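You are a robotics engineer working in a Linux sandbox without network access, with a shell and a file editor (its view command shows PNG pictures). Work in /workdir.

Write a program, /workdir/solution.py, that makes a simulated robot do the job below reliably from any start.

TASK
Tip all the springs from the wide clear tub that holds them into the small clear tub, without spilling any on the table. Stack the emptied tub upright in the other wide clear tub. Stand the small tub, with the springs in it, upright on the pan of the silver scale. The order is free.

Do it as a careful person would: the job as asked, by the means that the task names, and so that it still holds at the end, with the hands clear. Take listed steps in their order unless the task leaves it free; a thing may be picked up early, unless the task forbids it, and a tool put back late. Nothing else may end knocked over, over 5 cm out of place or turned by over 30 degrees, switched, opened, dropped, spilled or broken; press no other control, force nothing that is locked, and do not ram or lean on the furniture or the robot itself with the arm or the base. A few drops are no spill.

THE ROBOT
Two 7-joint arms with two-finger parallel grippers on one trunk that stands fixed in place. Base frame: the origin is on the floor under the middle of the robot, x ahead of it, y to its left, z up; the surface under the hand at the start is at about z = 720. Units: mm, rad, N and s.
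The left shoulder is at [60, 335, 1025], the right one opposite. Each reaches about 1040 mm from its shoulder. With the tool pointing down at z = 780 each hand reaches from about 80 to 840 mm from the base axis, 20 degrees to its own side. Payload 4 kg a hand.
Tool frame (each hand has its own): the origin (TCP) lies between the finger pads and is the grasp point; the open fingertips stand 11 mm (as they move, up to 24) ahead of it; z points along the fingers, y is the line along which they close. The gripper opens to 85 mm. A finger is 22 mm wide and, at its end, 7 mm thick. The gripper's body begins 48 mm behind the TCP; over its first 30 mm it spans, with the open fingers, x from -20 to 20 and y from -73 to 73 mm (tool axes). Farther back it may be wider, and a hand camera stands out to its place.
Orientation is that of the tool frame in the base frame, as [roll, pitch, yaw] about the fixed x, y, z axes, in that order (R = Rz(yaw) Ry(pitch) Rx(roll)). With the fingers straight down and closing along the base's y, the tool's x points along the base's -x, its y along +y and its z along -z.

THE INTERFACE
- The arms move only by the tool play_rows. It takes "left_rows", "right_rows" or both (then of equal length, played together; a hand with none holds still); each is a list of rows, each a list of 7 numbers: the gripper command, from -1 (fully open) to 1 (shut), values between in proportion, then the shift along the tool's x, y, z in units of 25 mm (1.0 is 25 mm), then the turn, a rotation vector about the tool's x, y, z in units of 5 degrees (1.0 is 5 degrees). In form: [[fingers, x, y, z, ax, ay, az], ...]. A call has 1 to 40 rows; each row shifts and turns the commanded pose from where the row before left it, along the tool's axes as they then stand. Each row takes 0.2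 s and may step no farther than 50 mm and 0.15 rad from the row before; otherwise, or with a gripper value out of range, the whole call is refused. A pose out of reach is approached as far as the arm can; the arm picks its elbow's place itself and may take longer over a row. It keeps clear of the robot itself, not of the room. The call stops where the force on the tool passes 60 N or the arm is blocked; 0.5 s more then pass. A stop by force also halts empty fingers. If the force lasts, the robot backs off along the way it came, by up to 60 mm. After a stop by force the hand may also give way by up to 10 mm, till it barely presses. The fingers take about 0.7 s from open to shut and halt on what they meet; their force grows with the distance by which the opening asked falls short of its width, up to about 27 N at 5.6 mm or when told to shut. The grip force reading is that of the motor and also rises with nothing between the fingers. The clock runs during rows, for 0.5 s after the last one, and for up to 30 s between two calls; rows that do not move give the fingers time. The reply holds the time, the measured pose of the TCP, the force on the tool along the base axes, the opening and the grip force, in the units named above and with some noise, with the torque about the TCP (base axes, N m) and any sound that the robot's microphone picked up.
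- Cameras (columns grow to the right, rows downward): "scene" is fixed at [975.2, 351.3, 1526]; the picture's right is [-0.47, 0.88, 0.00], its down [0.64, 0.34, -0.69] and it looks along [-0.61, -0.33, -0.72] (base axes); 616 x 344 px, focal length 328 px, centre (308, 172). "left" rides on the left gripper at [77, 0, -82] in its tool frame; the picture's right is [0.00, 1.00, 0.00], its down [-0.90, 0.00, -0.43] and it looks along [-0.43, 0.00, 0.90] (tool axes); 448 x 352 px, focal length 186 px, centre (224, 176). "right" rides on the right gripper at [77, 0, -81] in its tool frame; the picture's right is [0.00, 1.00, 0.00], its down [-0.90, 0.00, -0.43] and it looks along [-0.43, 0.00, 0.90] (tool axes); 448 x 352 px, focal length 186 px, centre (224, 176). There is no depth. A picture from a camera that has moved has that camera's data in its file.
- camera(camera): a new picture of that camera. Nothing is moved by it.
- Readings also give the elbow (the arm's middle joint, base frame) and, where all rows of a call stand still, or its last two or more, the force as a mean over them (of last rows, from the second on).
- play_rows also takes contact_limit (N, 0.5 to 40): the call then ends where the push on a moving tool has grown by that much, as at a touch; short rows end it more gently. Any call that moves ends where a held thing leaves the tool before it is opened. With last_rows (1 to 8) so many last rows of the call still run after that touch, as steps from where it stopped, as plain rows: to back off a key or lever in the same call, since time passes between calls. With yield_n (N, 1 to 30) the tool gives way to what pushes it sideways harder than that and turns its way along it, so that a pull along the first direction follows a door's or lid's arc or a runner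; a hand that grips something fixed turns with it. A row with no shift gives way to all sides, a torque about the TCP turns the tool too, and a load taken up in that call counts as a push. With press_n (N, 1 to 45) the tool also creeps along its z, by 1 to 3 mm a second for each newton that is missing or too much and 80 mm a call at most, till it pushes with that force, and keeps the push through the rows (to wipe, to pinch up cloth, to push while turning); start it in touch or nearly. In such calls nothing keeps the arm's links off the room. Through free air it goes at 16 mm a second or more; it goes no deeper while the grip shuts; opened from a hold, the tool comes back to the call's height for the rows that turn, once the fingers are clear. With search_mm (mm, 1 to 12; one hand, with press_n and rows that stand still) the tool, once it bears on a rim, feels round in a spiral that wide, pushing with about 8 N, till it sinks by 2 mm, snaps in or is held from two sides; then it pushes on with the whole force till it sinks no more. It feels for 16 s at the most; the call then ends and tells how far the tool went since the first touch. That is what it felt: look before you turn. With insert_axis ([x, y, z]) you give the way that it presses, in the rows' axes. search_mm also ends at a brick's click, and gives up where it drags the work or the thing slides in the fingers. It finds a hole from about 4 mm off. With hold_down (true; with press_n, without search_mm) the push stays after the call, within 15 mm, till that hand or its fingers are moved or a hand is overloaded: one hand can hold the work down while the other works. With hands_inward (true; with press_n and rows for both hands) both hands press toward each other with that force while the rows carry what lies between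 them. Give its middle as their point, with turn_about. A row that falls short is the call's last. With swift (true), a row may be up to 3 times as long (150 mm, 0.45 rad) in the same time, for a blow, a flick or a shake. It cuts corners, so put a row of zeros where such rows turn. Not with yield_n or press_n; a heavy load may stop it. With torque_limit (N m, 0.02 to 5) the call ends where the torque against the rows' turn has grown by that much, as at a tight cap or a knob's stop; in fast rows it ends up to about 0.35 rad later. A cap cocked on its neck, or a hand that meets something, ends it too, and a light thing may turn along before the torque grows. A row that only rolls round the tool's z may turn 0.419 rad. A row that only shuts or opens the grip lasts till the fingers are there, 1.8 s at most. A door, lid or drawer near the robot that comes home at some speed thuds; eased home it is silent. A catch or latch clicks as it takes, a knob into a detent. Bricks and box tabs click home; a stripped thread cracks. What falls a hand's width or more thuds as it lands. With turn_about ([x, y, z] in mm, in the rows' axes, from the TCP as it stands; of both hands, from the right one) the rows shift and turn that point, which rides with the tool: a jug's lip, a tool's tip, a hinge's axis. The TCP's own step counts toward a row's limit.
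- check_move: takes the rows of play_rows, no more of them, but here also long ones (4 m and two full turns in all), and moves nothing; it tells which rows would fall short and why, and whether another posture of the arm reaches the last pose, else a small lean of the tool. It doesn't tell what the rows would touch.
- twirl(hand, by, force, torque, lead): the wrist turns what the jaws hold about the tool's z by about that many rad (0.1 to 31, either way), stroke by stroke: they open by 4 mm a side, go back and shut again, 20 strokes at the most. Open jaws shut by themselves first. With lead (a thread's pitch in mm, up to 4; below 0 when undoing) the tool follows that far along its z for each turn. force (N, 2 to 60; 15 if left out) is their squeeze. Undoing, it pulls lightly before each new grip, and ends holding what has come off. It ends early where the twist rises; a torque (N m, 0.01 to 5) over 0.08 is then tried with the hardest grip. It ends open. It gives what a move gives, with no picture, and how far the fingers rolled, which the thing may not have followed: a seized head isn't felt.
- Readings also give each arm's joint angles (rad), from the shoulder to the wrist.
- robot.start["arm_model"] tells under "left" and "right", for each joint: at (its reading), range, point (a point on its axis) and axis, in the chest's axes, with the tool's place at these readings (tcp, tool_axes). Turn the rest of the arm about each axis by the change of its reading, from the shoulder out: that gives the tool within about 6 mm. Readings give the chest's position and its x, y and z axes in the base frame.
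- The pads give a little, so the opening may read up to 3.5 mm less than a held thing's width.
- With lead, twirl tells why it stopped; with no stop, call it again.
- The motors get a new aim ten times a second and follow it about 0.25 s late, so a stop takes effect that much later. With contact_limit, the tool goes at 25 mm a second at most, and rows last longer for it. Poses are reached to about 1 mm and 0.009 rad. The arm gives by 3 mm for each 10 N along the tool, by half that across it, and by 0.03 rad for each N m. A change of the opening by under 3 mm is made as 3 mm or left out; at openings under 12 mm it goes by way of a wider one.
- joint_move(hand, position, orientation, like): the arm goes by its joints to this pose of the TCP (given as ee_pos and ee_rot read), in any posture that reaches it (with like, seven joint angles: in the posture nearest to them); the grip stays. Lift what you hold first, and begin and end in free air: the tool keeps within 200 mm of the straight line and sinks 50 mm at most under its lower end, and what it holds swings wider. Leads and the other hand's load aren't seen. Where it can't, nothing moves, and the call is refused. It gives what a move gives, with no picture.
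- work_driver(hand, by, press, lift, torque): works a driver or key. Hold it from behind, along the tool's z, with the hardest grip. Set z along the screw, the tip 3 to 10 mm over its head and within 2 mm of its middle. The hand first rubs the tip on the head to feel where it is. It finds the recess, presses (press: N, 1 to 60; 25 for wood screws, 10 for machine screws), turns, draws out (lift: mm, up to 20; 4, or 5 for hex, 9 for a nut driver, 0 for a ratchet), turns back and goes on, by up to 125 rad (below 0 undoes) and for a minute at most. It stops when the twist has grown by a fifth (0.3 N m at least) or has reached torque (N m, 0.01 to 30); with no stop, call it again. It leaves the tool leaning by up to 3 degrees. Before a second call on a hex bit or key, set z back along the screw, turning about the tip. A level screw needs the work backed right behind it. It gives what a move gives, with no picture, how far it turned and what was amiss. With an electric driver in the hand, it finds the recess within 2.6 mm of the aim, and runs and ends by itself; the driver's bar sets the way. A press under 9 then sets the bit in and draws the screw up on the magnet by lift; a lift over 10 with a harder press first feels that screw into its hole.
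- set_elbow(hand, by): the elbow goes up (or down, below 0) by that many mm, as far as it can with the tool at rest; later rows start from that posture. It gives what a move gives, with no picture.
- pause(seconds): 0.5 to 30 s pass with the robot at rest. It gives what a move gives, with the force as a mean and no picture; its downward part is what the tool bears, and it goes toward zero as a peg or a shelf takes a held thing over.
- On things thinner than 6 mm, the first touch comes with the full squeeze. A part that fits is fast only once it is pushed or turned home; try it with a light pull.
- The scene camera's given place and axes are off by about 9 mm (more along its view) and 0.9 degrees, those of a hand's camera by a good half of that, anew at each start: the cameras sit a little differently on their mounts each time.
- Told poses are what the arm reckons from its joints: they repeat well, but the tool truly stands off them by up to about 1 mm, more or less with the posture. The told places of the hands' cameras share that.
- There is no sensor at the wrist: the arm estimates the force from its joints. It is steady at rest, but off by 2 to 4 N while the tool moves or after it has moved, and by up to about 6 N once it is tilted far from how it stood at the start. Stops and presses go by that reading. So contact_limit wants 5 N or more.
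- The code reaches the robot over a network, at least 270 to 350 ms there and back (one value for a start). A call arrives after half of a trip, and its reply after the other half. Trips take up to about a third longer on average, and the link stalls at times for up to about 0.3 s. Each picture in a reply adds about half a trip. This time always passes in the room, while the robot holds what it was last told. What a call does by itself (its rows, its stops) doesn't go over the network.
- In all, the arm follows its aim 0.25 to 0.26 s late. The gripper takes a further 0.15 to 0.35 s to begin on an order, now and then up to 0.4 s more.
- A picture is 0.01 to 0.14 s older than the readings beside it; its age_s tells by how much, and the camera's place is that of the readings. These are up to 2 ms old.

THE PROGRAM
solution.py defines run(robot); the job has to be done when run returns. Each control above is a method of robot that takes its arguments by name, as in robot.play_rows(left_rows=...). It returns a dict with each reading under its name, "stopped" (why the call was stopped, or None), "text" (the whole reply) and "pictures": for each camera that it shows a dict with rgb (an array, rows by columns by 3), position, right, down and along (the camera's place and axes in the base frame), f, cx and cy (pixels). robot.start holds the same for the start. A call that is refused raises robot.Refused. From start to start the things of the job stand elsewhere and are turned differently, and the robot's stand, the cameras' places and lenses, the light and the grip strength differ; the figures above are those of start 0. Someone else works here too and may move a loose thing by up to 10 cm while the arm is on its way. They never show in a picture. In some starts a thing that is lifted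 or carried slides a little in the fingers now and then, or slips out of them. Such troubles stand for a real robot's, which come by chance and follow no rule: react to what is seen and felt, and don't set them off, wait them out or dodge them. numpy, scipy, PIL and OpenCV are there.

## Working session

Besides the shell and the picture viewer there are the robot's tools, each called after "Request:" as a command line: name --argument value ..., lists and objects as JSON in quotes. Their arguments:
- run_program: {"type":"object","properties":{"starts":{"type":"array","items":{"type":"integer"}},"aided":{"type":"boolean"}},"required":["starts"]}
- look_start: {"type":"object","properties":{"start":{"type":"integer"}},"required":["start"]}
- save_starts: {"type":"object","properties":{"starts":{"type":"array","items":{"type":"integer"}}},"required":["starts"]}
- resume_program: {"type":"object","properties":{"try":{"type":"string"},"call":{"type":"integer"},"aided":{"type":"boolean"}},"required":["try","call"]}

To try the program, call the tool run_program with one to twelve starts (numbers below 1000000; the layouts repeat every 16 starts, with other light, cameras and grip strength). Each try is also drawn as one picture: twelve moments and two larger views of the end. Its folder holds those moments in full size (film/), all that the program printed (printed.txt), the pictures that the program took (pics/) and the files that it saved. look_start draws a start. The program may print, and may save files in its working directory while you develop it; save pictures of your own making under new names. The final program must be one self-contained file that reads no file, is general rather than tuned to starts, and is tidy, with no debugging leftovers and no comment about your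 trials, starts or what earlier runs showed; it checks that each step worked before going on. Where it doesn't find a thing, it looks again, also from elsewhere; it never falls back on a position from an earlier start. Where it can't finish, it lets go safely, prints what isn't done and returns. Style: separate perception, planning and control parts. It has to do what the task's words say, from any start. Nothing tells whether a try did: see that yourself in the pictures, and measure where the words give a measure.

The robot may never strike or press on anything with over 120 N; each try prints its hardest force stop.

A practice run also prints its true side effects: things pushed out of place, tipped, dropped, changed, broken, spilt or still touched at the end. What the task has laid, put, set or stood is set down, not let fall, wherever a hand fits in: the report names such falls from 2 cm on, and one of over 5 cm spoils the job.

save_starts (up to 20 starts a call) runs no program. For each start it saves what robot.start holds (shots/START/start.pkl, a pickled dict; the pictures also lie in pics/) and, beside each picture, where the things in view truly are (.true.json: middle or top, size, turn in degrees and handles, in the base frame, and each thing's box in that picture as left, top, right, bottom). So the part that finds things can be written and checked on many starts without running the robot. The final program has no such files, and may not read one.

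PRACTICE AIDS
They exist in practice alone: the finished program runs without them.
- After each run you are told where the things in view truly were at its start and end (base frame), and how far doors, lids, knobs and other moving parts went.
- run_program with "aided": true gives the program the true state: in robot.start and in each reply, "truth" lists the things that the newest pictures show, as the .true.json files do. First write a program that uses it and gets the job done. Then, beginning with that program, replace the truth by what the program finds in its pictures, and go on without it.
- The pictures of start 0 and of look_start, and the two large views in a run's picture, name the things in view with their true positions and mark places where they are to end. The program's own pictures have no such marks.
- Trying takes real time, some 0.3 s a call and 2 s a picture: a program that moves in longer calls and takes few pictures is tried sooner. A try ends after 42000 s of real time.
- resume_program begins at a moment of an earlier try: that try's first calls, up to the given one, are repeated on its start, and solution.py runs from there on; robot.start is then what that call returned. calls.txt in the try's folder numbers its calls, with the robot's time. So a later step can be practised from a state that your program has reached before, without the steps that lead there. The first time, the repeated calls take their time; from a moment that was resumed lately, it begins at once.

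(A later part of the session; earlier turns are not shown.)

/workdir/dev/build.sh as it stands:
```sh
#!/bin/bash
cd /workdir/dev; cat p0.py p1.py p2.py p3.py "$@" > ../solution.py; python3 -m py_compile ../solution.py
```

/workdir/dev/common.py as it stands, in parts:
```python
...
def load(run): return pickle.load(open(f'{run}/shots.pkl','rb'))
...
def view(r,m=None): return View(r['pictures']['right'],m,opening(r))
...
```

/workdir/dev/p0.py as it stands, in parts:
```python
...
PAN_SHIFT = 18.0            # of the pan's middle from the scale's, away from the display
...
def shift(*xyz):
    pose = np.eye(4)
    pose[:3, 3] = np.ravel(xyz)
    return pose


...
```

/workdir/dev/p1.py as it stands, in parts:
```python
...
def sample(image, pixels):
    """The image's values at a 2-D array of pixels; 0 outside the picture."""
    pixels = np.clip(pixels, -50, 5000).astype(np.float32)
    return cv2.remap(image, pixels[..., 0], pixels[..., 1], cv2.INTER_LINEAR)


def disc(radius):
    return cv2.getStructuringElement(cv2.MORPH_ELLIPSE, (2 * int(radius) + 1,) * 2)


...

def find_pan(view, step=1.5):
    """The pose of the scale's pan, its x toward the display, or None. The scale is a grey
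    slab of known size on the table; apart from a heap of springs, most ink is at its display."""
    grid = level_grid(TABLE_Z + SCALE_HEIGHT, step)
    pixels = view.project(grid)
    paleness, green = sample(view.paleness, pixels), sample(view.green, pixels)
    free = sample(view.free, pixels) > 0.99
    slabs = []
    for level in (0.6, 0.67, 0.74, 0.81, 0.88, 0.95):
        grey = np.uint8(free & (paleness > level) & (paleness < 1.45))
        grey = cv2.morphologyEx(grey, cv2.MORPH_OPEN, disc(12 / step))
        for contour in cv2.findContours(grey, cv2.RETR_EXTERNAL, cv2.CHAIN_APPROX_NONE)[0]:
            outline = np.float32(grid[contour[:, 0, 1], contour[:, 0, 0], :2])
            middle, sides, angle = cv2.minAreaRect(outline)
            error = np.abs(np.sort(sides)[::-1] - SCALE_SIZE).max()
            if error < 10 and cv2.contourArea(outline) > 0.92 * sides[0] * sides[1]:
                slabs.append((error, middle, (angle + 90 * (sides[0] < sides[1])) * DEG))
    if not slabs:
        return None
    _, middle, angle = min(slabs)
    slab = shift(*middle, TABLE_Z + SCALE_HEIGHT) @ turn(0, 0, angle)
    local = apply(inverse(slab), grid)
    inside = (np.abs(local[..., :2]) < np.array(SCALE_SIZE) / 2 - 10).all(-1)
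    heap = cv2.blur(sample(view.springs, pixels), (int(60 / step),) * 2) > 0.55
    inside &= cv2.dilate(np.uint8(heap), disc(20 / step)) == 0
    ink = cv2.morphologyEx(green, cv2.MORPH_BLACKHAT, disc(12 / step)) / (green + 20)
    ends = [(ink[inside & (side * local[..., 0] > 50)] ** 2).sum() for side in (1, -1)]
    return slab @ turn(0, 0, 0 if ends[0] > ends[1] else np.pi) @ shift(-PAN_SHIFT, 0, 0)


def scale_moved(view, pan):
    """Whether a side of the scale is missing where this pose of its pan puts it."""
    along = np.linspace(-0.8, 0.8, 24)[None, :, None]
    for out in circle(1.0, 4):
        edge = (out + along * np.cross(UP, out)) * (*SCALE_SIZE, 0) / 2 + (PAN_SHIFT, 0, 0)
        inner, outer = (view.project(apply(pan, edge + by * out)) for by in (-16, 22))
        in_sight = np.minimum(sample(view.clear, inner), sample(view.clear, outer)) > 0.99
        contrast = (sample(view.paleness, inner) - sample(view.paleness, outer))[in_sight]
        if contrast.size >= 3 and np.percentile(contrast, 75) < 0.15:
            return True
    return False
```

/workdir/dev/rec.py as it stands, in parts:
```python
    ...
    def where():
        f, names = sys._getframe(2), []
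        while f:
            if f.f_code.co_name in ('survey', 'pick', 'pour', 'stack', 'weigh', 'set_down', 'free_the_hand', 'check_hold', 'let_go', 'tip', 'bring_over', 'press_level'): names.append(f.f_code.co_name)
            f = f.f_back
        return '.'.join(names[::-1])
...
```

View /tmp/m.png

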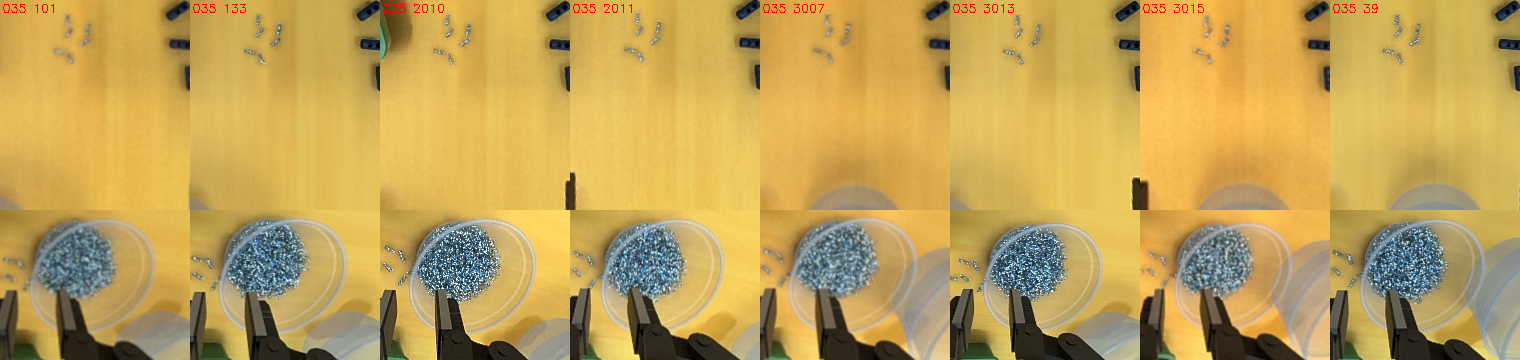

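```bash
cd /workdir/dev && python3 - <<'E'
from common import *
src=open('p1.py').read(); f=src[src.index('def find_pan'):src.index('def scale_moved')]
exec(f.replace('def find_pan','def new').replace("shift(-PAN_SHIFT, 0, 0)","shift(-PAN_SHIFT, 0, 0), ink, inside, green, local, heap"))
L=load('../runs/036_start141'); p,ink,inside,green,local,heap=new(view(L[46],L[10]['mount']))
m=(np.abs(local[...,:2])<130).all(-1); r,c=np.where(m); sl=np.s_[r.min():r.max(),c.min():c.max()]
im=np.hstack([green[sl],ink[sl]*255,(inside&(np.abs(local[...,0])>50))[sl]*255.,heap[sl]*255.])
cv2.imwrite('/tmp/m2.png',cv2.resize(np.clip(im,0,255),None,fx=2,fy=2))
E
```

```text
[ WARN:0@0.347] global loadsave.cpp:1063 imwrite_ Unsupported depth image for selected encoder is fallbacked to CV_8U.
```

View /tmp/m2.png

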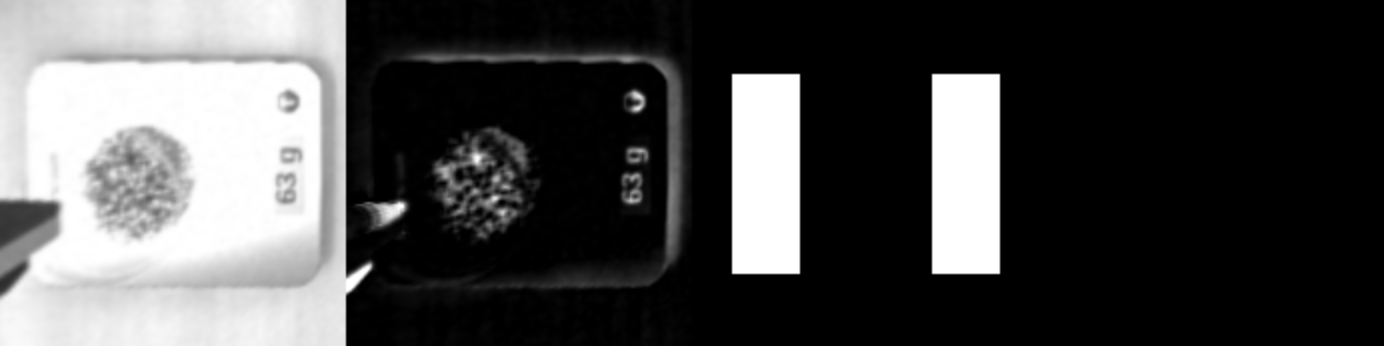

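```bash
cd /workdir/dev && python3 - <<'E'
s=open('p1.py').read()
s=s.replace('''    heap = cv2.blur(sample(view.springs, pixels), (int(60 / step),) * 2) > 0.55
    inside &= cv2.dilate(np.uint8(heap), disc(20 / step)) == 0
''','''    inside &= cv2.erode(np.uint8(free), disc(10 / step)) > 0
''')
s=s.replace("(side * local[..., 0] > 50)","(side * local[..., 0] > 68)")
s=s.replace("on the table; apart from a heap of springs, most ink is at its display.","on the table, with most ink at the display's end.")
open('p1.py','w').write(s)
E
python3 t24.py
```

```text
tub on pan old 120 [1.1  1.51 1.6  2.05 2.39 2.42 2.57 2.59 2.77 2.81 2.85 2.92]
tub on pan new 120 [ 2.39  2.57  3.01  3.09  3.23  3.38  3.41  3.47  3.56  3.66  9.51 10.37]
first survey old 87 [2.62 2.93 3.09 3.13 3.14 3.2  3.39 3.51 3.54 4.3  4.51 4.64]
first survey new 87 [ 2.44  2.62  2.93  3.09  3.39  3.51  4.92  9.39 10.02 10.84 11.   11.54]
```

```bash
cd /workdir/dev && ./build.sh && cd .. && wc -l solution.py && awk 'length>100' solution.py; grep -nE "truth|open\(|pickle|imwrite" solution.py; python3 -m pyflakes solution.py 2>&1 | head; md5sum solution.py
```

```text
1246 solution.py
python3.13: No module named pyflakes
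92b2be7c1ba1b79c98a3944c557d14bb  solution.py
```

Request:
run_program --starts '[4000,4001,4002,4003,4004,4005,4006,4007,4008,4009,4010,4011]'

```text
start 4000: the program ran to its end; ended at 263 s after 120 calls; force stops 0; side effects: none; picture: runs/037_start4000/film.png
truly, at the start (base frame, mm): clear spring tub middle [258.0, 248.0, 751.0], turned 78.0 degrees; small packing tub middle [380.0, -88.0, 748.0], turned 180.0 degrees; empty clear tub middle [580.0, -167.0, 751.0], turned -41.0 degrees; small scale pan top [690.0, 52.0, 738.0], turned 180.0 degrees; finished cord lock middle [460.0, -325.0, 725.0], turned -70.0 degrees; finished cord lock middle [515.0, -300.0, 725.0], turned 25.0 degrees; finished cord lock middle [572.0, -335.0, 725.0], turned 70.0 degrees; finished cord lock middle [338.0, -275.0, 729.0], turned 77.0 degrees; finished cord lock middle [338.0, -235.0, 729.0], turned 108.0 degrees; finished cord lock middle [610.0, -305.0, 725.0], turned -20.0 degrees; cord lock plunger middle [469.0, 110.0, 723.0], turned -127.0 degrees; cord lock plunger middle [429.0, 186.0, 723.0], turned -40.0 degrees; green parts tray middle [295.0, -255.0, 737.0], turned -178.0 degrees; finished cord lock middle [295.0, -275.0, 729.0], turned 107.0 degrees; cord lock barrel middle [401.0, 197.0, 725.0], turned 165.0 degrees; cord lock plunger middle [453.0, 50.0, 723.0], turned 111.0 degrees
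truly, at the end (base frame, mm): clear spring tub middle [579.0, -167.0, 775.0], turned 26.0 degrees; small packing tub middle [688.0, 52.0, 766.0], turned 171.0 degrees; empty clear tub middle [579.0, -167.0, 751.0], turned -41.0 degrees; small scale pan top [690.0, 52.0, 738.0], turned 180.0 degrees; small scale middle [690.0, 70.0, 729.0], turned 180.0 degrees; cord lock plunger middle [544.0, 35.0, 723.0], turned 155.0 degrees; small scale tare button middle [635.0, 156.0, 739.0], slid to -0.0 (shut 0.0, open 2.0); cord lock plunger middle [544.0, 84.0, 723.0], turned -133.0 degrees; cord lock plunger middle [498.0, 37.0, 723.0], turned -136.0 degrees; cord lock plunger middle [503.0, 75.0, 723.0], turned -8.0 degrees; cord lock plunger middle [501.0, 111.0, 723.0], turned -67.0 degrees; cord lock plunger middle [488.0, 92.0, 723.0], turned 8.0 degrees; cord lock plunger middle [453.0, 50.0, 723.0], turned 111.0 degrees; cord lock plunger middle [469.0, 110.0, 723.0], turned -127.0 degrees; cord lock barrel middle [599.0, 288.0, 735.0], turned 15.0 degrees; cord lock barrel middle [583.0, 286.0, 725.0], turned -163.0 degrees
truly, parts that move: small scale tare button slides from 0 (shut) to 2 (open) mm: -0 at the start, -0 to -0 on the way, -0 at the end; cord lock button slides from 0 (shut) to 5 (open) mm: -0 at the start, -0 to -0 on the way, -0 at the end
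Done.

start 4001: the program ran to its end; ended at 222 s after 100 calls; force stops 0; side effects: none; picture: runs/037_start4001/film.png
truly, at the start (base frame, mm): clear spring tub middle [320.0, 210.0, 751.0], turned -179.0 degrees; small packing tub middle [430.0, -88.0, 748.0], turned 180.0 degrees; empty clear tub middle [636.0, -139.0, 751.0], turned -172.0 degrees; small scale pan top [740.0, 52.0, 738.0], turned 180.0 degrees; cord lock barrel middle [451.0, 197.0, 725.0], turned 165.0 degrees; finished cord lock middle [388.0, -235.0, 729.0], turned 108.0 degrees; cord lock barrel middle [340.0, 70.0, 725.0], turned 180.0 degrees; cord lock barrel middle [413.0, 2.0, 725.0], turned -85.0 degrees; finished cord lock middle [345.0, -235.0, 729.0], turned 62.0 degrees; finished cord lock middle [388.0, -275.0, 729.0], turned 77.0 degrees; green parts tray middle [345.0, -255.0, 737.0], turned -178.0 degrees; cord lock barrel middle [494.0, 239.0, 725.0], turned -124.0 degrees; cord lock barrel middle [380.0, -6.0, 725.0], turned -5.0 degrees; cord lock barrel middle [339.0, 24.0, 725.0], turned 93.0 degrees; finished cord lock middle [345.0, -275.0, 729.0], turned 107.0 degrees; finished cord lock middle [301.0, -235.0, 729.0], turned -113.0 degrees
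truly, at the end (base frame, mm): clear spring tub middle [637.0, -138.0, 775.0], turned 142.0 degrees; small packing tub middle [738.0, 52.0, 766.0], turned 176.0 degrees; empty clear tub middle [638.0, -137.0, 751.0], turned -174.0 degrees; small scale pan top [740.0, 52.0, 738.0], turned 180.0 degrees; small scale middle [740.0, 70.0, 729.0], turned 180.0 degrees; cord lock plunger middle [594.0, 35.0, 723.0], turned 155.0 degrees; small scale tare button middle [685.0, 156.0, 739.0], slid to -0.0 (shut 0.0, open 2.0); cord lock plunger middle [594.0, 84.0, 723.0], turned -133.0 degrees; cord lock plunger middle [548.0, 37.0, 723.0], turned -136.0 degrees; cord lock plunger middle [553.0, 75.0, 723.0], turned -8.0 degrees; cord lock plunger middle [551.0, 111.0, 723.0], turned -67.0 degrees; cord lock plunger middle [538.0, 92.0, 723.0], turned 8.0 degrees; cord lock plunger middle [503.0, 50.0, 723.0], turned 111.0 degrees; cord lock plunger middle [519.0, 110.0, 723.0], turned -127.0 degrees; cord lock barrel middle [649.0, 288.0, 735.0], turned 15.0 degrees; cord lock barrel middle [633.0, 286.0, 725.0], turned -163.0 degrees
truly, parts that move: small scale tare button slides from 0 (shut) to 2 (open) mm: -0 at the start, -0 to -0 on the way, -0 at the end; cord lock button slides from 0 (shut) to 5 (open) mm: -0 at the start, -0 to -0 on the way, -0 at the end
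Done.

start 4002: the program ran to its end; ended at 283 s after 130 calls; force stops 0; side effects: none; picture: runs/037_start4002/film.png
truly, at the start (base frame, mm): clear spring tub middle [343.0, 214.0, 751.0], turned 180.0 degrees; small packing tub middle [430.0, -88.0, 748.0], turned 180.0 degrees; empty clear tub middle [627.0, -170.0, 751.0], turned -95.0 degrees; small scale pan top [740.0, 52.0, 738.0], turned 180.0 degrees; finished cord lock middle [388.0, -235.0, 729.0], turned 108.0 degrees; finished cord lock middle [345.0, -235.0, 729.0], turned 62.0 degrees; finished cord lock middle [388.0, -275.0, 729.0], turned 77.0 degrees; green parts tray middle [345.0, -255.0, 737.0], turned -178.0 degrees; finished cord lock middle [345.0, -275.0, 729.0], turned 107.0 degrees; finished cord lock middle [301.0, -235.0, 729.0], turned -113.0 degrees; finished cord lock middle [301.0, -275.0, 729.0], turned -107.0 degrees; finished cord lock middle [510.0, -325.0, 725.0], turned -70.0 degrees; cord lock barrel middle [380.0, -6.0, 725.0], turned -5.0 degrees; cord lock barrel middle [413.0, 2.0, 725.0], turned -85.0 degrees; cord lock barrel middle [347.0, -11.0, 725.0], turned -145.0 degrees; finished cord lock middle [565.0, -300.0, 725.0], turned 25.0 degrees
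truly, at the end (base frame, mm): clear spring tub middle [628.0, -170.0, 775.0], turned 130.0 degrees; small packing tub middle [738.0, 50.0, 766.0], turned 174.0 degrees; empty clear tub middle [627.0, -171.0, 751.0], turned -95.0 degrees; small scale pan top [740.0, 52.0, 738.0], turned 180.0 degrees; small scale middle [740.0, 70.0, 729.0], turned 180.0 degrees; cord lock plunger middle [594.0, 35.0, 723.0], turned 155.0 degrees; small scale tare button middle [685.0, 156.0, 739.0], slid to -0.0 (shut 0.0, open 2.0); cord lock plunger middle [594.0, 84.0, 723.0], turned -133.0 degrees; cord lock plunger middle [548.0, 37.0, 723.0], turned -136.0 degrees; cord lock plunger middle [553.0, 75.0, 723.0], turned -8.0 degrees; cord lock plunger middle [551.0, 111.0, 723.0], turned -67.0 degrees; cord lock plunger middle [538.0, 92.0, 723.0], turned 8.0 degrees; cord lock plunger middle [503.0, 50.0, 723.0], turned 111.0 degrees; cord lock plunger middle [519.0, 110.0, 723.0], turned -127.0 degrees; cord lock barrel middle [649.0, 288.0, 735.0], turned 15.0 degrees; cord lock barrel middle [633.0, 286.0, 725.0], turned -163.0 degrees
truly, parts that move: small scale tare button slides from 0 (shut) to 2 (open) mm: -0 at the start, -0 to -0 on the way, -0 at the end; cord lock button slides from 0 (shut) to 5 (open) mm: -0 at the start, -0 to -0 on the way, -0 at the end
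Setback: the arm fell short
Setback: the arm fell short
Done.

start 4003: the program ran to its end; ended at 258 s after 120 calls; force stops 0; side effects: none; picture: runs/037_start4003/film.png
truly, at the start (base frame, mm): clear spring tub middle [323.0, 194.0, 751.0], turned -69.0 degrees; small packing tub middle [430.0, -88.0, 748.0], turned 180.0 degrees; empty clear tub middle [612.0, -180.0, 751.0], turned -102.0 degrees; small scale pan top [740.0, 52.0, 738.0], turned 180.0 degrees; cord lock barrel middle [451.0, 197.0, 725.0], turned 165.0 degrees; cord lock plunger middle [479.0, 186.0, 723.0], turned -40.0 degrees; cord lock plunger middle [479.0, 205.0, 723.0], turned 98.0 degrees; finished cord lock middle [510.0, -325.0, 725.0], turned -70.0 degrees; finished cord lock middle [388.0, -275.0, 729.0], turned 77.0 degrees; finished cord lock middle [388.0, -235.0, 729.0], turned 108.0 degrees; cord lock plunger middle [509.0, 212.0, 724.0], turned 152.0 degrees; cord lock barrel middle [494.0, 239.0, 725.0], turned -124.0 degrees; finished cord lock middle [565.0, -300.0, 725.0], turned 25.0 degrees; green parts tray middle [345.0, -255.0, 737.0], turned -178.0 degrees; cord lock barrel middle [513.0, 254.0, 725.0], turned -46.0 degrees; finished cord lock middle [345.0, -275.0, 729.0], turned 107.0 degrees
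truly, at the end (base frame, mm): clear spring tub middle [613.0, -180.0, 775.0], turned -123.0 degrees; small packing tub middle [742.0, 53.0, 766.0], turned 176.0 degrees; empty clear tub middle [613.0, -180.0, 751.0], turned -100.0 degrees; small scale pan top [740.0, 52.0, 738.0], turned 180.0 degrees; small scale middle [740.0, 70.0, 729.0], turned 180.0 degrees; small scale tare button middle [685.0, 156.0, 739.0], slid to -0.0 (shut 0.0, open 2.0); cord lock plunger middle [594.0, 35.0, 723.0], turned 155.0 degrees; cord lock plunger middle [594.0, 84.0, 723.0], turned -133.0 degrees; cord lock plunger middle [548.0, 37.0, 723.0], turned -136.0 degrees; cord lock plunger middle [553.0, 75.0, 723.0], turned -8.0 degrees; cord lock plunger middle [551.0, 111.0, 723.0], turned -67.0 degrees; cord lock plunger middle [538.0, 92.0, 723.0], turned 8.0 degrees; cord lock plunger middle [503.0, 50.0, 723.0], turned 111.0 degrees; cord lock plunger middle [519.0, 110.0, 723.0], turned -127.0 degrees; cord lock barrel middle [649.0, 288.0, 735.0], turned 15.0 degrees; cord lock barrel middle [633.0, 286.0, 725.0], turned -163.0 degrees
truly, parts that move: cord lock button slides from 0 (shut) to 5 (open) mm: -0 at the start, -0 to -0 on the way, -0 at the end; small scale tare button slides from 0 (shut) to 2 (open) mm: -0 at the start, -0 to -0 on the way, -0 at the end
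Done.

start 4004: the program ran to its end; ended at 222 s after 100 calls; force stops 0; side effects: none; picture: runs/037_start4004/film.png
truly, at the start (base frame, mm): clear spring tub middle [316.0, 236.0, 751.0], turned 68.0 degrees; small packing tub middle [430.0, -88.0, 748.0], turned 180.0 degrees; empty clear tub middle [664.0, -131.0, 751.0], turned -2.0 degrees; small scale pan top [740.0, 52.0, 738.0], turned 180.0 degrees; cord lock barrel middle [451.0, 197.0, 725.0], turned 165.0 degrees; cord lock barrel middle [494.0, 239.0, 725.0], turned -124.0 degrees; cord lock barrel middle [513.0, 254.0, 725.0], turned -46.0 degrees; cord lock barrel middle [552.0, 326.0, 750.0], turned 127.0 degrees; cord lock barrel middle [533.0, 253.0, 725.0], turned 14.0 degrees; cord lock barrel middle [524.0, 325.0, 735.0], turned 101.0 degrees; cord lock barrel middle [515.0, 293.0, 725.0], turned -26.0 degrees; cord lock barrel middle [545.0, 287.0, 731.0], turned 115.0 degrees; finished cord lock middle [388.0, -235.0, 729.0], turned 108.0 degrees; cord lock barrel middle [525.0, 286.0, 725.0], turned -37.0 degrees; cord lock barrel middle [482.0, 326.0, 725.0], turned 17.0 degrees; cord lock barrel middle [571.0, 329.0, 752.0], turned -160.0 degrees
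truly, at the end (base frame, mm): clear spring tub middle [667.0, -131.0, 775.0], turned 20.0 degrees; small packing tub middle [737.0, 50.0, 766.0], turned 175.0 degrees; empty clear tub middle [667.0, -132.0, 751.0], turned -2.0 degrees; small scale pan top [740.0, 52.0, 738.0], turned 180.0 degrees; small scale middle [740.0, 70.0, 729.0], turned 180.0 degrees; cord lock plunger middle [594.0, 35.0, 723.0], turned 155.0 degrees; small scale tare button middle [685.0, 156.0, 739.0], slid to -0.0 (shut 0.0, open 2.0); cord lock plunger middle [594.0, 84.0, 723.0], turned -133.0 degrees; cord lock plunger middle [548.0, 37.0, 723.0], turned -136.0 degrees; cord lock plunger middle [553.0, 75.0, 723.0], turned -8.0 degrees; cord lock plunger middle [551.0, 111.0, 723.0], turned -67.0 degrees; cord lock plunger middle [538.0, 92.0, 723.0], turned 8.0 degrees; cord lock plunger middle [503.0, 50.0, 723.0], turned 111.0 degrees; cord lock plunger middle [519.0, 110.0, 723.0], turned -127.0 degrees; cord lock barrel middle [649.0, 288.0, 735.0], turned 15.0 degrees; cord lock barrel middle [413.0, 2.0, 725.0], turned -85.0 degrees
truly, parts that move: small scale tare button slides from 0 (shut) to 2 (open) mm: -0 at the start, -0 to -0 on the way, -0 at the end; cord lock button slides from 0 (shut) to 5 (open) mm: -0 at the start, -0 to -0 on the way, -0 at the end
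Done.

start 4005: the program ran to its end; ended at 270 s after 120 calls; force stops 0; side effects: none; picture: runs/037_start4005/film.png
truly, at the start (base frame, mm): clear spring tub middle [310.0, 106.0, 751.0], turned -73.0 degrees; small packing tub middle [430.0, -188.0, 748.0], turned 180.0 degrees; empty clear tub middle [578.0, -298.0, 751.0], turned 175.0 degrees; small scale pan top [740.0, -48.0, 738.0], turned 180.0 degrees; cord lock plunger middle [479.0, 105.0, 723.0], turned 98.0 degrees; cord lock barrel middle [494.0, 139.0, 725.0], turned -124.0 degrees; cord lock barrel middle [533.0, 153.0, 725.0], turned 14.0 degrees; cord lock plunger middle [480.0, 126.0, 723.0], turned -19.0 degrees; cord lock barrel middle [513.0, 154.0, 725.0], turned -46.0 degrees; cord lock barrel middle [552.0, 226.0, 750.0], turned 127.0 degrees; cord lock barrel middle [571.0, 229.0, 752.0], turned -160.0 degrees; cord lock barrel middle [451.0, 97.0, 725.0], turned 165.0 degrees; cord lock barrel middle [545.0, 187.0, 731.0], turned 115.0 degrees; cord lock barrel middle [564.0, 204.0, 737.0], turned -25.0 degrees; cord lock barrel middle [591.0, 220.0, 748.0], turned -30.0 degrees; cord lock barrel middle [598.0, 197.0, 734.0], turned -65.0 degrees
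truly, at the end (base frame, mm): clear spring tub middle [579.0, -300.0, 775.0], turned -119.0 degrees; small packing tub middle [740.0, -50.0, 766.0], turned 179.0 degrees; empty clear tub middle [579.0, -300.0, 751.0], turned 174.0 degrees; small scale pan top [740.0, -48.0, 738.0], turned 180.0 degrees; small scale middle [740.0, -30.0, 729.0], turned 180.0 degrees; small scale tare button middle [685.0, 56.0, 739.0], slid to -0.0 (shut 0.0, open 2.0); cord lock plunger middle [594.0, -65.0, 723.0], turned 155.0 degrees; cord lock plunger middle [594.0, -16.0, 723.0], turned -133.0 degrees; cord lock plunger middle [553.0, -25.0, 723.0], turned -8.0 degrees; cord lock plunger middle [548.0, -63.0, 723.0], turned -136.0 degrees; cord lock plunger middle [551.0, 11.0, 723.0], turned -67.0 degrees; cord lock plunger middle [538.0, -8.0, 723.0], turned 8.0 degrees; cord lock plunger middle [503.0, -50.0, 723.0], turned 111.0 degrees; cord lock plunger middle [519.0, 10.0, 723.0], turned -127.0 degrees; cord lock barrel middle [649.0, 188.0, 735.0], turned 15.0 degrees; cord lock barrel middle [633.0, 186.0, 725.0], turned -163.0 degrees
truly, parts that move: small scale tare button slides from 0 (shut) to 2 (open) mm: -0 at the start, -0 to -0 on the way, -0 at the end; cord lock button slides from 0 (shut) to 5 (open) mm: -0 at the start, -0 to -0 on the way, -0 at the end
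Done.

start 4006: the program ran to its end; ended at 256 s after 120 calls; force stops 0; side effects: none; picture: runs/037_start4006/film.png
truly, at the start (base frame, mm): clear spring tub middle [361.0, 208.0, 751.0], turned 122.0 degrees; small packing tub middle [480.0, -138.0, 748.0], turned 180.0 degrees; empty clear tub middle [736.0, -204.0, 751.0], turned 162.0 degrees; small scale pan top [790.0, 2.0, 738.0], turned 180.0 degrees; cord lock barrel middle [501.0, 147.0, 725.0], turned 165.0 degrees; cord lock barrel middle [390.0, 20.0, 725.0], turned 180.0 degrees; cord lock barrel middle [544.0, 189.0, 725.0], turned -124.0 degrees; cord lock barrel middle [350.0, 20.0, 725.0], turned 180.0 degrees; cord lock barrel middle [563.0, 204.0, 725.0], turned -46.0 degrees; cord lock barrel middle [389.0, -26.0, 725.0], turned 93.0 degrees; cord lock barrel middle [583.0, 203.0, 725.0], turned 14.0 degrees; cord lock barrel middle [463.0, -48.0, 725.0], turned -85.0 degrees; cord lock barrel middle [430.0, -56.0, 725.0], turned -5.0 degrees; cord lock barrel middle [565.0, 243.0, 725.0], turned -26.0 degrees; cord lock barrel middle [575.0, 236.0, 725.0], turned -37.0 degrees; cord lock barrel middle [595.0, 237.0, 731.0], turned 115.0 degrees
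truly, at the end (base frame, mm): clear spring tub middle [737.0, -203.0, 775.0], turned 74.0 degrees; small packing tub middle [789.0, 0.0, 766.0], turned -176.0 degrees; empty clear tub middle [738.0, -203.0, 751.0], turned 163.0 degrees; small scale pan top [790.0, 2.0, 738.0], turned 180.0 degrees; small scale middle [790.0, 20.0, 729.0], turned 180.0 degrees; cord lock plunger middle [644.0, -15.0, 723.0], turned 155.0 degrees; small scale tare button middle [735.0, 106.0, 739.0], slid to -0.0 (shut 0.0, open 2.0); cord lock plunger middle [644.0, 34.0, 723.0], turned -133.0 degrees; cord lock plunger middle [598.0, -13.0, 723.0], turned -136.0 degrees; cord lock plunger middle [603.0, 25.0, 723.0], turned -8.0 degrees; cord lock plunger middle [601.0, 61.0, 723.0], turned -67.0 degrees; cord lock plunger middle [588.0, 42.0, 723.0], turned 8.0 degrees; cord lock plunger middle [553.0, 0.0, 723.0], turned 111.0 degrees; cord lock plunger middle [569.0, 60.0, 723.0], turned -127.0 degrees; cord lock barrel middle [699.0, 238.0, 735.0], turned 15.0 degrees; cord lock barrel middle [463.0, -48.0, 725.0], turned -85.0 degrees
truly, parts that move: small scale tare button slides from 0 (shut) to 2 (open) mm: -0 at the start, -0 to -0 on the way, -0 at the end; cord lock button slides from 0 (shut) to 5 (open) mm: -0 at the start, -0 to -0 on the way, -0 at the end
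Done.

start 4007: the program ran to its end; ended at 221 s after 100 calls; force stops 0; side effects: none; picture: runs/037_start4007/film.png
truly, at the start (base frame, mm): clear spring tub middle [299.0, 191.0, 751.0], turned 4.0 degrees; small packing tub middle [430.0, -138.0, 748.0], turned 180.0 degrees; empty clear tub middle [566.0, -133.0, 751.0], turned -2.0 degrees; small scale pan top [740.0, 2.0, 738.0], turned 180.0 degrees; finished cord lock middle [388.0, -285.0, 729.0], turned 108.0 degrees; cord lock barrel middle [451.0, 147.0, 725.0], turned 165.0 degrees; cord lock plunger middle [479.0, 136.0, 723.0], turned -40.0 degrees; cord lock plunger middle [466.0, 174.0, 723.0], turned 16.0 degrees; cord lock plunger middle [479.0, 155.0, 723.0], turned 98.0 degrees; finished cord lock middle [388.0, -325.0, 729.0], turned 77.0 degrees; cord lock barrel middle [494.0, 189.0, 725.0], turned -124.0 degrees; finished cord lock middle [565.0, -350.0, 725.0], turned 25.0 degrees; cord lock plunger middle [509.0, 162.0, 724.0], turned 152.0 degrees; finished cord lock middle [510.0, -375.0, 725.0], turned -70.0 degrees; finished cord lock middle [345.0, -285.0, 729.0], turned 62.0 degrees; green parts tray middle [345.0, -305.0, 737.0], turned -178.0 degrees
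truly, at the end (base frame, mm): clear spring tub middle [567.0, -133.0, 775.0], turned -1.0 degrees; small packing tub middle [741.0, 1.0, 766.0], turned 177.0 degrees; empty clear tub middle [567.0, -133.0, 751.0], turned -1.0 degrees; small scale pan top [740.0, 2.0, 738.0], turned 180.0 degrees; small scale middle [740.0, 20.0, 729.0], turned 180.0 degrees; small scale tare button middle [685.0, 106.0, 739.0], slid to -0.0 (shut 0.0, open 2.0); cord lock plunger middle [594.0, -15.0, 723.0], turned 155.0 degrees; cord lock plunger middle [594.0, 34.0, 723.0], turned -133.0 degrees; cord lock plunger middle [548.0, -13.0, 723.0], turned -136.0 degrees; cord lock plunger middle [553.0, 25.0, 723.0], turned -8.0 degrees; cord lock plunger middle [551.0, 61.0, 723.0], turned -67.0 degrees; cord lock plunger middle [538.0, 42.0, 723.0], turned 8.0 degrees; cord lock plunger middle [503.0, 0.0, 723.0], turned 111.0 degrees; cord lock plunger middle [519.0, 60.0, 723.0], turned -127.0 degrees; cord lock barrel middle [649.0, 238.0, 735.0], turned 15.0 degrees; cord lock barrel middle [633.0, 236.0, 725.0], turned -163.0 degrees
truly, parts that move: cord lock button slides from 0 (shut) to 5 (open) mm: -0 at the start, -0 to -0 on the way, -0 at the end; small scale tare button slides from 0 (shut) to 2 (open) mm: -0 at the start, -0 to -0 on the way, -0 at the end
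Done.

start 4008: the program ran to its end; ended at 260 s after 120 calls; force stops 0; side effects: none; picture: runs/037_start4008/film.png
truly, at the start (base frame, mm): clear spring tub middle [375.0, 130.0, 751.0], turned -81.0 degrees; small packing tub middle [480.0, -188.0, 748.0], turned 180.0 degrees; empty clear tub middle [663.0, -225.0, 751.0], turned 88.0 degrees; small scale pan top [790.0, -48.0, 738.0], turned 180.0 degrees; cord lock barrel middle [501.0, 97.0, 725.0], turned 165.0 degrees; cord lock barrel middle [544.0, 139.0, 725.0], turned -124.0 degrees; cord lock barrel middle [563.0, 154.0, 725.0], turned -46.0 degrees; cord lock barrel middle [583.0, 153.0, 725.0], turned 14.0 degrees; cord lock barrel middle [602.0, 226.0, 750.0], turned 127.0 degrees; cord lock barrel middle [532.0, 226.0, 725.0], turned 17.0 degrees; cord lock barrel middle [565.0, 193.0, 725.0], turned -26.0 degrees; cord lock barrel middle [574.0, 225.0, 735.0], turned 101.0 degrees; cord lock barrel middle [575.0, 186.0, 725.0], turned -37.0 degrees; cord lock barrel middle [390.0, -30.0, 725.0], turned 180.0 degrees; cord lock barrel middle [595.0, 187.0, 731.0], turned 115.0 degrees; cord lock barrel middle [565.0, 216.0, 725.0], turned 51.0 degrees
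truly, at the end (base frame, mm): clear spring tub middle [663.0, -225.0, 775.0], turned -118.0 degrees; small packing tub middle [790.0, -48.0, 766.0], turned -178.0 degrees; empty clear tub middle [662.0, -224.0, 751.0], turned 85.0 degrees; small scale pan top [790.0, -48.0, 738.0], turned 180.0 degrees; small scale middle [790.0, -30.0, 729.0], turned 180.0 degrees; small scale tare button middle [735.0, 56.0, 739.0], slid to -0.0 (shut 0.0, open 2.0); cord lock plunger middle [644.0, -65.0, 723.0], turned 155.0 degrees; cord lock plunger middle [644.0, -16.0, 723.0], turned -133.0 degrees; cord lock plunger middle [603.0, -25.0, 723.0], turned -8.0 degrees; cord lock plunger middle [598.0, -63.0, 723.0], turned -136.0 degrees; cord lock plunger middle [601.0, 11.0, 723.0], turned -67.0 degrees; cord lock plunger middle [588.0, -8.0, 723.0], turned 8.0 degrees; cord lock plunger middle [553.0, -50.0, 723.0], turned 111.0 degrees; cord lock plunger middle [569.0, 10.0, 723.0], turned -127.0 degrees; cord lock barrel middle [699.0, 188.0, 735.0], turned 15.0 degrees; cord lock barrel middle [683.0, 186.0, 725.0], turned -163.0 degrees
truly, parts that move: small scale tare button slides from 0 (shut) to 2 (open) mm: -0 at the start, -0 to -0 on the way, -0 at the end; cord lock button slides from 0 (shut) to 5 (open) mm: -0 at the start, -0 to -0 on the way, -0 at the end
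Done.

start 4009: the program ran to its end; ended at 240 s after 100 calls; force stops 0; side effects: none; picture: runs/037_start4009/film.png
truly, at the start (base frame, mm): clear spring tub middle [321.0, 83.0, 751.0], turned -79.0 degrees; small packing tub middle [430.0, -188.0, 748.0], turned 180.0 degrees; empty clear tub middle [636.0, -248.0, 751.0], turned 164.0 degrees; small scale pan top [740.0, -48.0, 738.0], turned 180.0 degrees; finished cord lock middle [388.0, -335.0, 729.0], turned 108.0 degrees; finished cord lock middle [388.0, -375.0, 729.0], turned 77.0 degrees; green parts tray middle [345.0, -355.0, 737.0], turned -178.0 degrees; finished cord lock middle [345.0, -335.0, 729.0], turned 62.0 degrees; finished cord lock middle [345.0, -375.0, 729.0], turned 107.0 degrees; cord lock barrel middle [451.0, 97.0, 725.0], turned 165.0 degrees; finished cord lock middle [301.0, -335.0, 729.0], turned -113.0 degrees; cord lock barrel middle [494.0, 139.0, 725.0], turned -124.0 degrees; finished cord lock middle [510.0, -425.0, 725.0], turned -70.0 degrees; finished cord lock middle [301.0, -375.0, 729.0], turned -107.0 degrees; cord lock barrel middle [513.0, 154.0, 725.0], turned -46.0 degrees; cord lock barrel middle [533.0, 153.0, 725.0], turned 14.0 degrees
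truly, at the end (base frame, mm): clear spring tub middle [637.0, -249.0, 775.0], turned -128.0 degrees; small packing tub middle [738.0, -49.0, 766.0], turned -179.0 degrees; empty clear tub middle [637.0, -248.0, 751.0], turned 164.0 degrees; small scale pan top [740.0, -48.0, 738.0], turned 180.0 degrees; small scale middle [740.0, -30.0, 729.0], turned 180.0 degrees; small scale tare button middle [685.0, 56.0, 739.0], slid to -0.0 (shut 0.0, open 2.0); cord lock plunger middle [594.0, -65.0, 723.0], turned 155.0 degrees; cord lock plunger middle [594.0, -16.0, 723.0], turned -133.0 degrees; cord lock plunger middle [553.0, -25.0, 723.0], turned -8.0 degrees; cord lock plunger middle [548.0, -63.0, 723.0], turned -136.0 degrees; cord lock plunger middle [551.0, 11.0, 723.0], turned -67.0 degrees; cord lock plunger middle [538.0, -8.0, 723.0], turned 8.0 degrees; cord lock plunger middle [503.0, -50.0, 723.0], turned 111.0 degrees; cord lock plunger middle [519.0, 10.0, 723.0], turned -127.0 degrees; cord lock barrel middle [649.0, 188.0, 735.0], turned 15.0 degrees; cord lock barrel middle [657.0, 198.0, 730.0], turned 34.0 degrees
truly, parts that move: small scale tare button slides from 0 (shut) to 2 (open) mm: -0 at the start, -0 to -0 on the way, -0 at the end; cord lock button slides from 0 (shut) to 5 (open) mm: -0 at the start, -0 to -0 on the way, -0 at the end
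Done.

start 4010: the program ran to its end; ended at 255 s after 120 calls; force stops 0; side effects: none; picture: runs/037_start4010/film.png
truly, at the start (base frame, mm): clear spring tub middle [272.0, 189.0, 751.0], turned 4.0 degrees; small packing tub middle [380.0, -138.0, 748.0], turned 180.0 degrees; empty clear tub middle [577.0, -224.0, 751.0], turned -67.0 degrees; small scale pan top [690.0, 2.0, 738.0], turned 180.0 degrees; cord lock barrel middle [401.0, 147.0, 725.0], turned 165.0 degrees; finished cord lock middle [338.0, -285.0, 729.0], turned 108.0 degrees; finished cord lock middle [338.0, -325.0, 729.0], turned 77.0 degrees; cord lock barrel middle [290.0, 20.0, 725.0], turned 180.0 degrees; finished cord lock middle [295.0, -285.0, 729.0], turned 62.0 degrees; green parts tray middle [295.0, -305.0, 737.0], turned -178.0 degrees; cord lock barrel middle [444.0, 189.0, 725.0], turned -124.0 degrees; finished cord lock middle [295.0, -325.0, 729.0], turned 107.0 degrees; cord lock barrel middle [250.0, 20.0, 725.0], turned 180.0 degrees; cord lock barrel middle [363.0, -48.0, 725.0], turned -85.0 degrees; cord lock barrel middle [289.0, -26.0, 725.0], turned 93.0 degrees; finished cord lock middle [251.0, -285.0, 729.0], turned -113.0 degrees
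truly, at the end (base frame, mm): clear spring tub middle [575.0, -225.0, 778.0], turned -55.0 degrees; small packing tub middle [689.0, 2.0, 766.0], turned 177.0 degrees; empty clear tub middle [575.0, -225.0, 751.0], turned -66.0 degrees; small scale pan top [690.0, 2.0, 738.0], turned 180.0 degrees; small scale middle [690.0, 20.0, 729.0], turned 180.0 degrees; cord lock plunger middle [544.0, -15.0, 723.0], turned 155.0 degrees; small scale tare button middle [635.0, 106.0, 739.0], slid to -0.0 (shut 0.0, open 2.0); cord lock plunger middle [544.0, 34.0, 723.0], turned -133.0 degrees; cord lock plunger middle [498.0, -13.0, 723.0], turned -136.0 degrees; cord lock plunger middle [503.0, 25.0, 723.0], turned -8.0 degrees; cord lock plunger middle [501.0, 61.0, 723.0], turned -67.0 degrees; cord lock plunger middle [488.0, 42.0, 723.0], turned 8.0 degrees; cord lock plunger middle [453.0, 0.0, 723.0], turned 111.0 degrees; cord lock plunger middle [469.0, 60.0, 723.0], turned -127.0 degrees; cord lock barrel middle [599.0, 238.0, 735.0], turned 15.0 degrees; cord lock barrel middle [583.0, 236.0, 725.0], turned -163.0 degrees
truly, parts that move: small scale tare button slides from 0 (shut) to 2 (open) mm: -0 at the start, -0 to -0 on the way, -0 at the end; cord lock button slides from 0 (shut) to 5 (open) mm: -0 at the start, -0 to -0 on the way, -0 at the end
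Done.

start 4011: the program ran to its end; ended at 219 s after 100 calls; force stops 0; side effects: none; picture: runs/037_start4011/film.png
truly, at the start (base frame, mm): clear spring tub middle [334.0, 229.0, 751.0], turned -179.0 degrees; small packing tub middle [430.0, -138.0, 748.0], turned 180.0 degrees; empty clear tub middle [679.0, -220.0, 751.0], turned -91.0 degrees; small scale pan top [740.0, 2.0, 738.0], turned 180.0 degrees; finished cord lock middle [388.0, -285.0, 729.0], turned 108.0 degrees; finished cord lock middle [388.0, -325.0, 729.0], turned 77.0 degrees; finished cord lock middle [510.0, -375.0, 725.0], turned -70.0 degrees; green parts tray middle [345.0, -305.0, 737.0], turned -178.0 degrees; finished cord lock middle [345.0, -285.0, 729.0], turned 62.0 degrees; finished cord lock middle [345.0, -325.0, 729.0], turned 107.0 degrees; finished cord lock middle [565.0, -350.0, 725.0], turned 25.0 degrees; finished cord lock middle [301.0, -285.0, 729.0], turned -113.0 degrees; finished cord lock middle [301.0, -325.0, 729.0], turned -107.0 degrees; cord lock barrel middle [451.0, 147.0, 725.0], turned 165.0 degrees; cord lock button middle [291.0, -281.0, 729.0], slid to -0.0 (shut 0.0, open 5.0); cord lock plunger middle [479.0, 136.0, 723.0], turned -40.0 degrees
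truly, at the end (base frame, mm): clear spring tub middle [679.0, -219.0, 775.0], turned 135.0 degrees; small packing tub middle [739.0, 2.0, 766.0], turned 179.0 degrees; empty clear tub middle [678.0, -220.0, 751.0], turned -91.0 degrees; small scale pan top [740.0, 2.0, 738.0], turned 180.0 degrees; small scale middle [740.0, 20.0, 729.0], turned 180.0 degrees; small scale tare button middle [685.0, 106.0, 739.0], slid to -0.0 (shut 0.0, open 2.0); cord lock plunger middle [594.0, -15.0, 723.0], turned 155.0 degrees; cord lock plunger middle [594.0, 34.0, 723.0], turned -133.0 degrees; cord lock plunger middle [548.0, -13.0, 723.0], turned -136.0 degrees; cord lock plunger middle [553.0, 25.0, 723.0], turned -8.0 degrees; cord lock plunger middle [551.0, 61.0, 723.0], turned -67.0 degrees; cord lock plunger middle [538.0, 42.0, 723.0], turned 8.0 degrees; cord lock plunger middle [503.0, 0.0, 723.0], turned 111.0 degrees; cord lock plunger middle [519.0, 60.0, 723.0], turned -127.0 degrees; cord lock barrel middle [649.0, 238.0, 735.0], turned 15.0 degrees; cord lock barrel middle [633.0, 236.0, 725.0], turned -163.0 degrees
truly, parts that move: cord lock button slides from 0 (shut) to 5 (open) mm: -0 at the start, -0 to -0 on the way, -0 at the end; small scale tare button slides from 0 (shut) to 2 (open) mm: -0 at the start, -0 to -0 on the way, -0 at the end
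Done.
```

```bash
cd /workdir && cp solution.py dev/final_037.py && sed -n 66,100p runs/037_start4002/calls.txt | tr '\n' ';'; echo; for f in $(ls runs/037_start4002/pics/*right.json | sed -n 29,38p); do echo $f $(cut -c1-150 $f); done; cd dev; ./build.sh rec.py
```

```text
66 162.8 s play_rows;67 163.2 s camera;68 172.3 s play_rows;69 172.7 s camera;70 173.2 s camera;71 173.7 s check_move;72 179.9 s play_rows;73 182.2 s play_rows;74 184.0 s play_rows;75 186.5 s play_rows;76 188.6 s play_rows;77 192.8 s joint_move;78 193.8 s play_rows;79 194.1 s camera;80 197.3 s play_rows;81 197.6 s camera;82 203.5 s play_rows;83 203.8 s camera;84 207.6 s play_rows;85 207.9 s camera;86 210.6 s play_rows;87 210.9 s camera;88 217.2 s play_rows;89 217.6 s check_move;90 219.9 s play_rows;91 220.3 s camera;92 222.5 s play_rows;93 222.8 s camera;94 226.1 s play_rows;95 226.4 s camera;96 228.4 s play_rows;97 228.8 s camera;98 231.0 s play_rows;99 231.3 s camera;100 231.8 s check_move;
runs/037_start4002/pics/084_right.json {"position": [526.3, -220.0, 929.2], "right": [-0.0163, 0.3474, -0.9376], "down": [-0.8244, -0.5353, -0.184], "along": [-0.5658, 0.7699, 0.2951], "f":
runs/037_start4002/pics/087_right.json {"position": [526.4, -231.5, 948.2], "right": [-0.012, 0.474, -0.8804], "down": [-0.824, -0.5036, -0.26], "along": [-0.5666, 0.7223, 0.3966], "f": 185
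runs/037_start4002/pics/089_right.json {"position": [527.8, -237.4, 968.6], "right": [-0.0279, 0.5573, -0.8299], "down": [-0.8313, -0.4739, -0.2903], "along": [-0.5551, 0.6818, 0.4765], "f"
runs/037_start4002/pics/092_right.json {"position": [491.6, 93.9, 919.8], "right": [0.1455, -0.9549, 0.2591], "down": [-0.8813, -0.006, 0.4726], "along": [-0.4497, -0.2972, -0.8423], "f": 1
runs/037_start4002/pics/093_right.json {"position": [491.8, 93.7, 920.2], "right": [0.1452, -0.9551, 0.2584], "down": [-0.8812, -0.006, 0.4727], "along": [-0.4499, -0.2964, -0.8425], "f": 1
runs/037_start4002/pics/104_right.json {"position": [289.8, 1.5, 1149.4], "right": [0.0014, 1.0, -0.0077], "down": [0.9008, 0.0021, 0.4342], "along": [0.4343, -0.0076, -0.9008], "f": 185.5,
runs/037_start4002/pics/106_right.json {"position": [560.8, -119.2, 1069.6], "right": [0.1713, 0.9852, 0.001], "down": [0.8915, -0.1553, 0.4256], "along": [0.4195, -0.072, -0.9049], "f": 18
runs/037_start4002/pics/109_right.json {"position": [658.8, -79.2, 1088.6], "right": [0.1745, -0.9847, 0.0049], "down": [-0.8898, -0.1555, 0.4289], "along": [-0.4215, -0.0793, -0.9034], "f"
runs/037_start4002/pics/111_right.json {"position": [569.9, 128.6, 1060.1], "right": [1.0, -0.0015, -0.0006], "down": [-0.0012, -0.9047, 0.4263], "along": [-0.0012, -0.4263, -0.9047], "f":
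runs/037_start4002/pics/113_right.json {"position": [330.0, 159.6, 1058.8], "right": [0.7644, 0.6448, 0.0035], "down": [0.5794, -0.6892, 0.4351], "along": [0.2829, -0.3306, -0.9004], "f": 1
```

Request:
run_program --starts '[4002]' --aided true

```text
start 4002: the program ran to its end; ended at 262 s after 126 calls; force stops 0; side effects: none; picture: runs/038_start4002/film.png
truly, at the start (base frame, mm): clear spring tub middle [343.0, 214.0, 751.0], turned 180.0 degrees; small packing tub middle [430.0, -88.0, 748.0], turned 180.0 degrees; empty clear tub middle [627.0, -170.0, 751.0], turned -95.0 degrees; small scale pan top [740.0, 52.0, 738.0], turned 180.0 degrees; finished cord lock middle [388.0, -235.0, 729.0], turned 108.0 degrees; finished cord lock middle [345.0, -235.0, 729.0], turned 62.0 degrees; finished cord lock middle [388.0, -275.0, 729.0], turned 77.0 degrees; green parts tray middle [345.0, -255.0, 737.0], turned -178.0 degrees; finished cord lock middle [345.0, -275.0, 729.0], turned 107.0 degrees; finished cord lock middle [301.0, -235.0, 729.0], turned -113.0 degrees; finished cord lock middle [301.0, -275.0, 729.0], turned -107.0 degrees; finished cord lock middle [510.0, -325.0, 725.0], turned -70.0 degrees; cord lock barrel middle [380.0, -6.0, 725.0], turned -5.0 degrees; cord lock barrel middle [413.0, 2.0, 725.0], turned -85.0 degrees; cord lock barrel middle [347.0, -11.0, 725.0], turned -145.0 degrees; finished cord lock middle [565.0, -300.0, 725.0], turned 25.0 degrees
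truly, at the end (base frame, mm): clear spring tub middle [627.0, -171.0, 775.0], turned 131.0 degrees; small packing tub middle [736.0, 51.0, 766.0], turned 171.0 degrees; empty clear tub middle [628.0, -171.0, 751.0], turned -94.0 degrees; small scale pan top [740.0, 52.0, 738.0], turned 180.0 degrees; small scale middle [740.0, 70.0, 729.0], turned 180.0 degrees; cord lock plunger middle [594.0, 35.0, 723.0], turned 155.0 degrees; small scale tare button middle [685.0, 156.0, 739.0], slid to -0.0 (shut 0.0, open 2.0); cord lock plunger middle [594.0, 84.0, 723.0], turned -133.0 degrees; cord lock plunger middle [548.0, 37.0, 723.0], turned -136.0 degrees; cord lock plunger middle [553.0, 75.0, 723.0], turned -8.0 degrees; cord lock plunger middle [551.0, 111.0, 723.0], turned -67.0 degrees; cord lock plunger middle [538.0, 92.0, 723.0], turned 8.0 degrees; cord lock plunger middle [503.0, 50.0, 723.0], turned 111.0 degrees; cord lock plunger middle [519.0, 110.0, 723.0], turned -127.0 degrees; cord lock barrel middle [649.0, 288.0, 735.0], turned 15.0 degrees; cord lock barrel middle [633.0, 286.0, 725.0], turned -163.0 degrees
truly, parts that move: small scale tare button slides from 0 (shut) to 2 (open) mm: -0 at the start, -0 to -0 on the way, -0 at the end; cord lock button slides from 0 (shut) to 5 (open) mm: -0 at the start, -0 to -0 on the way, -0 at the end
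Done.
```

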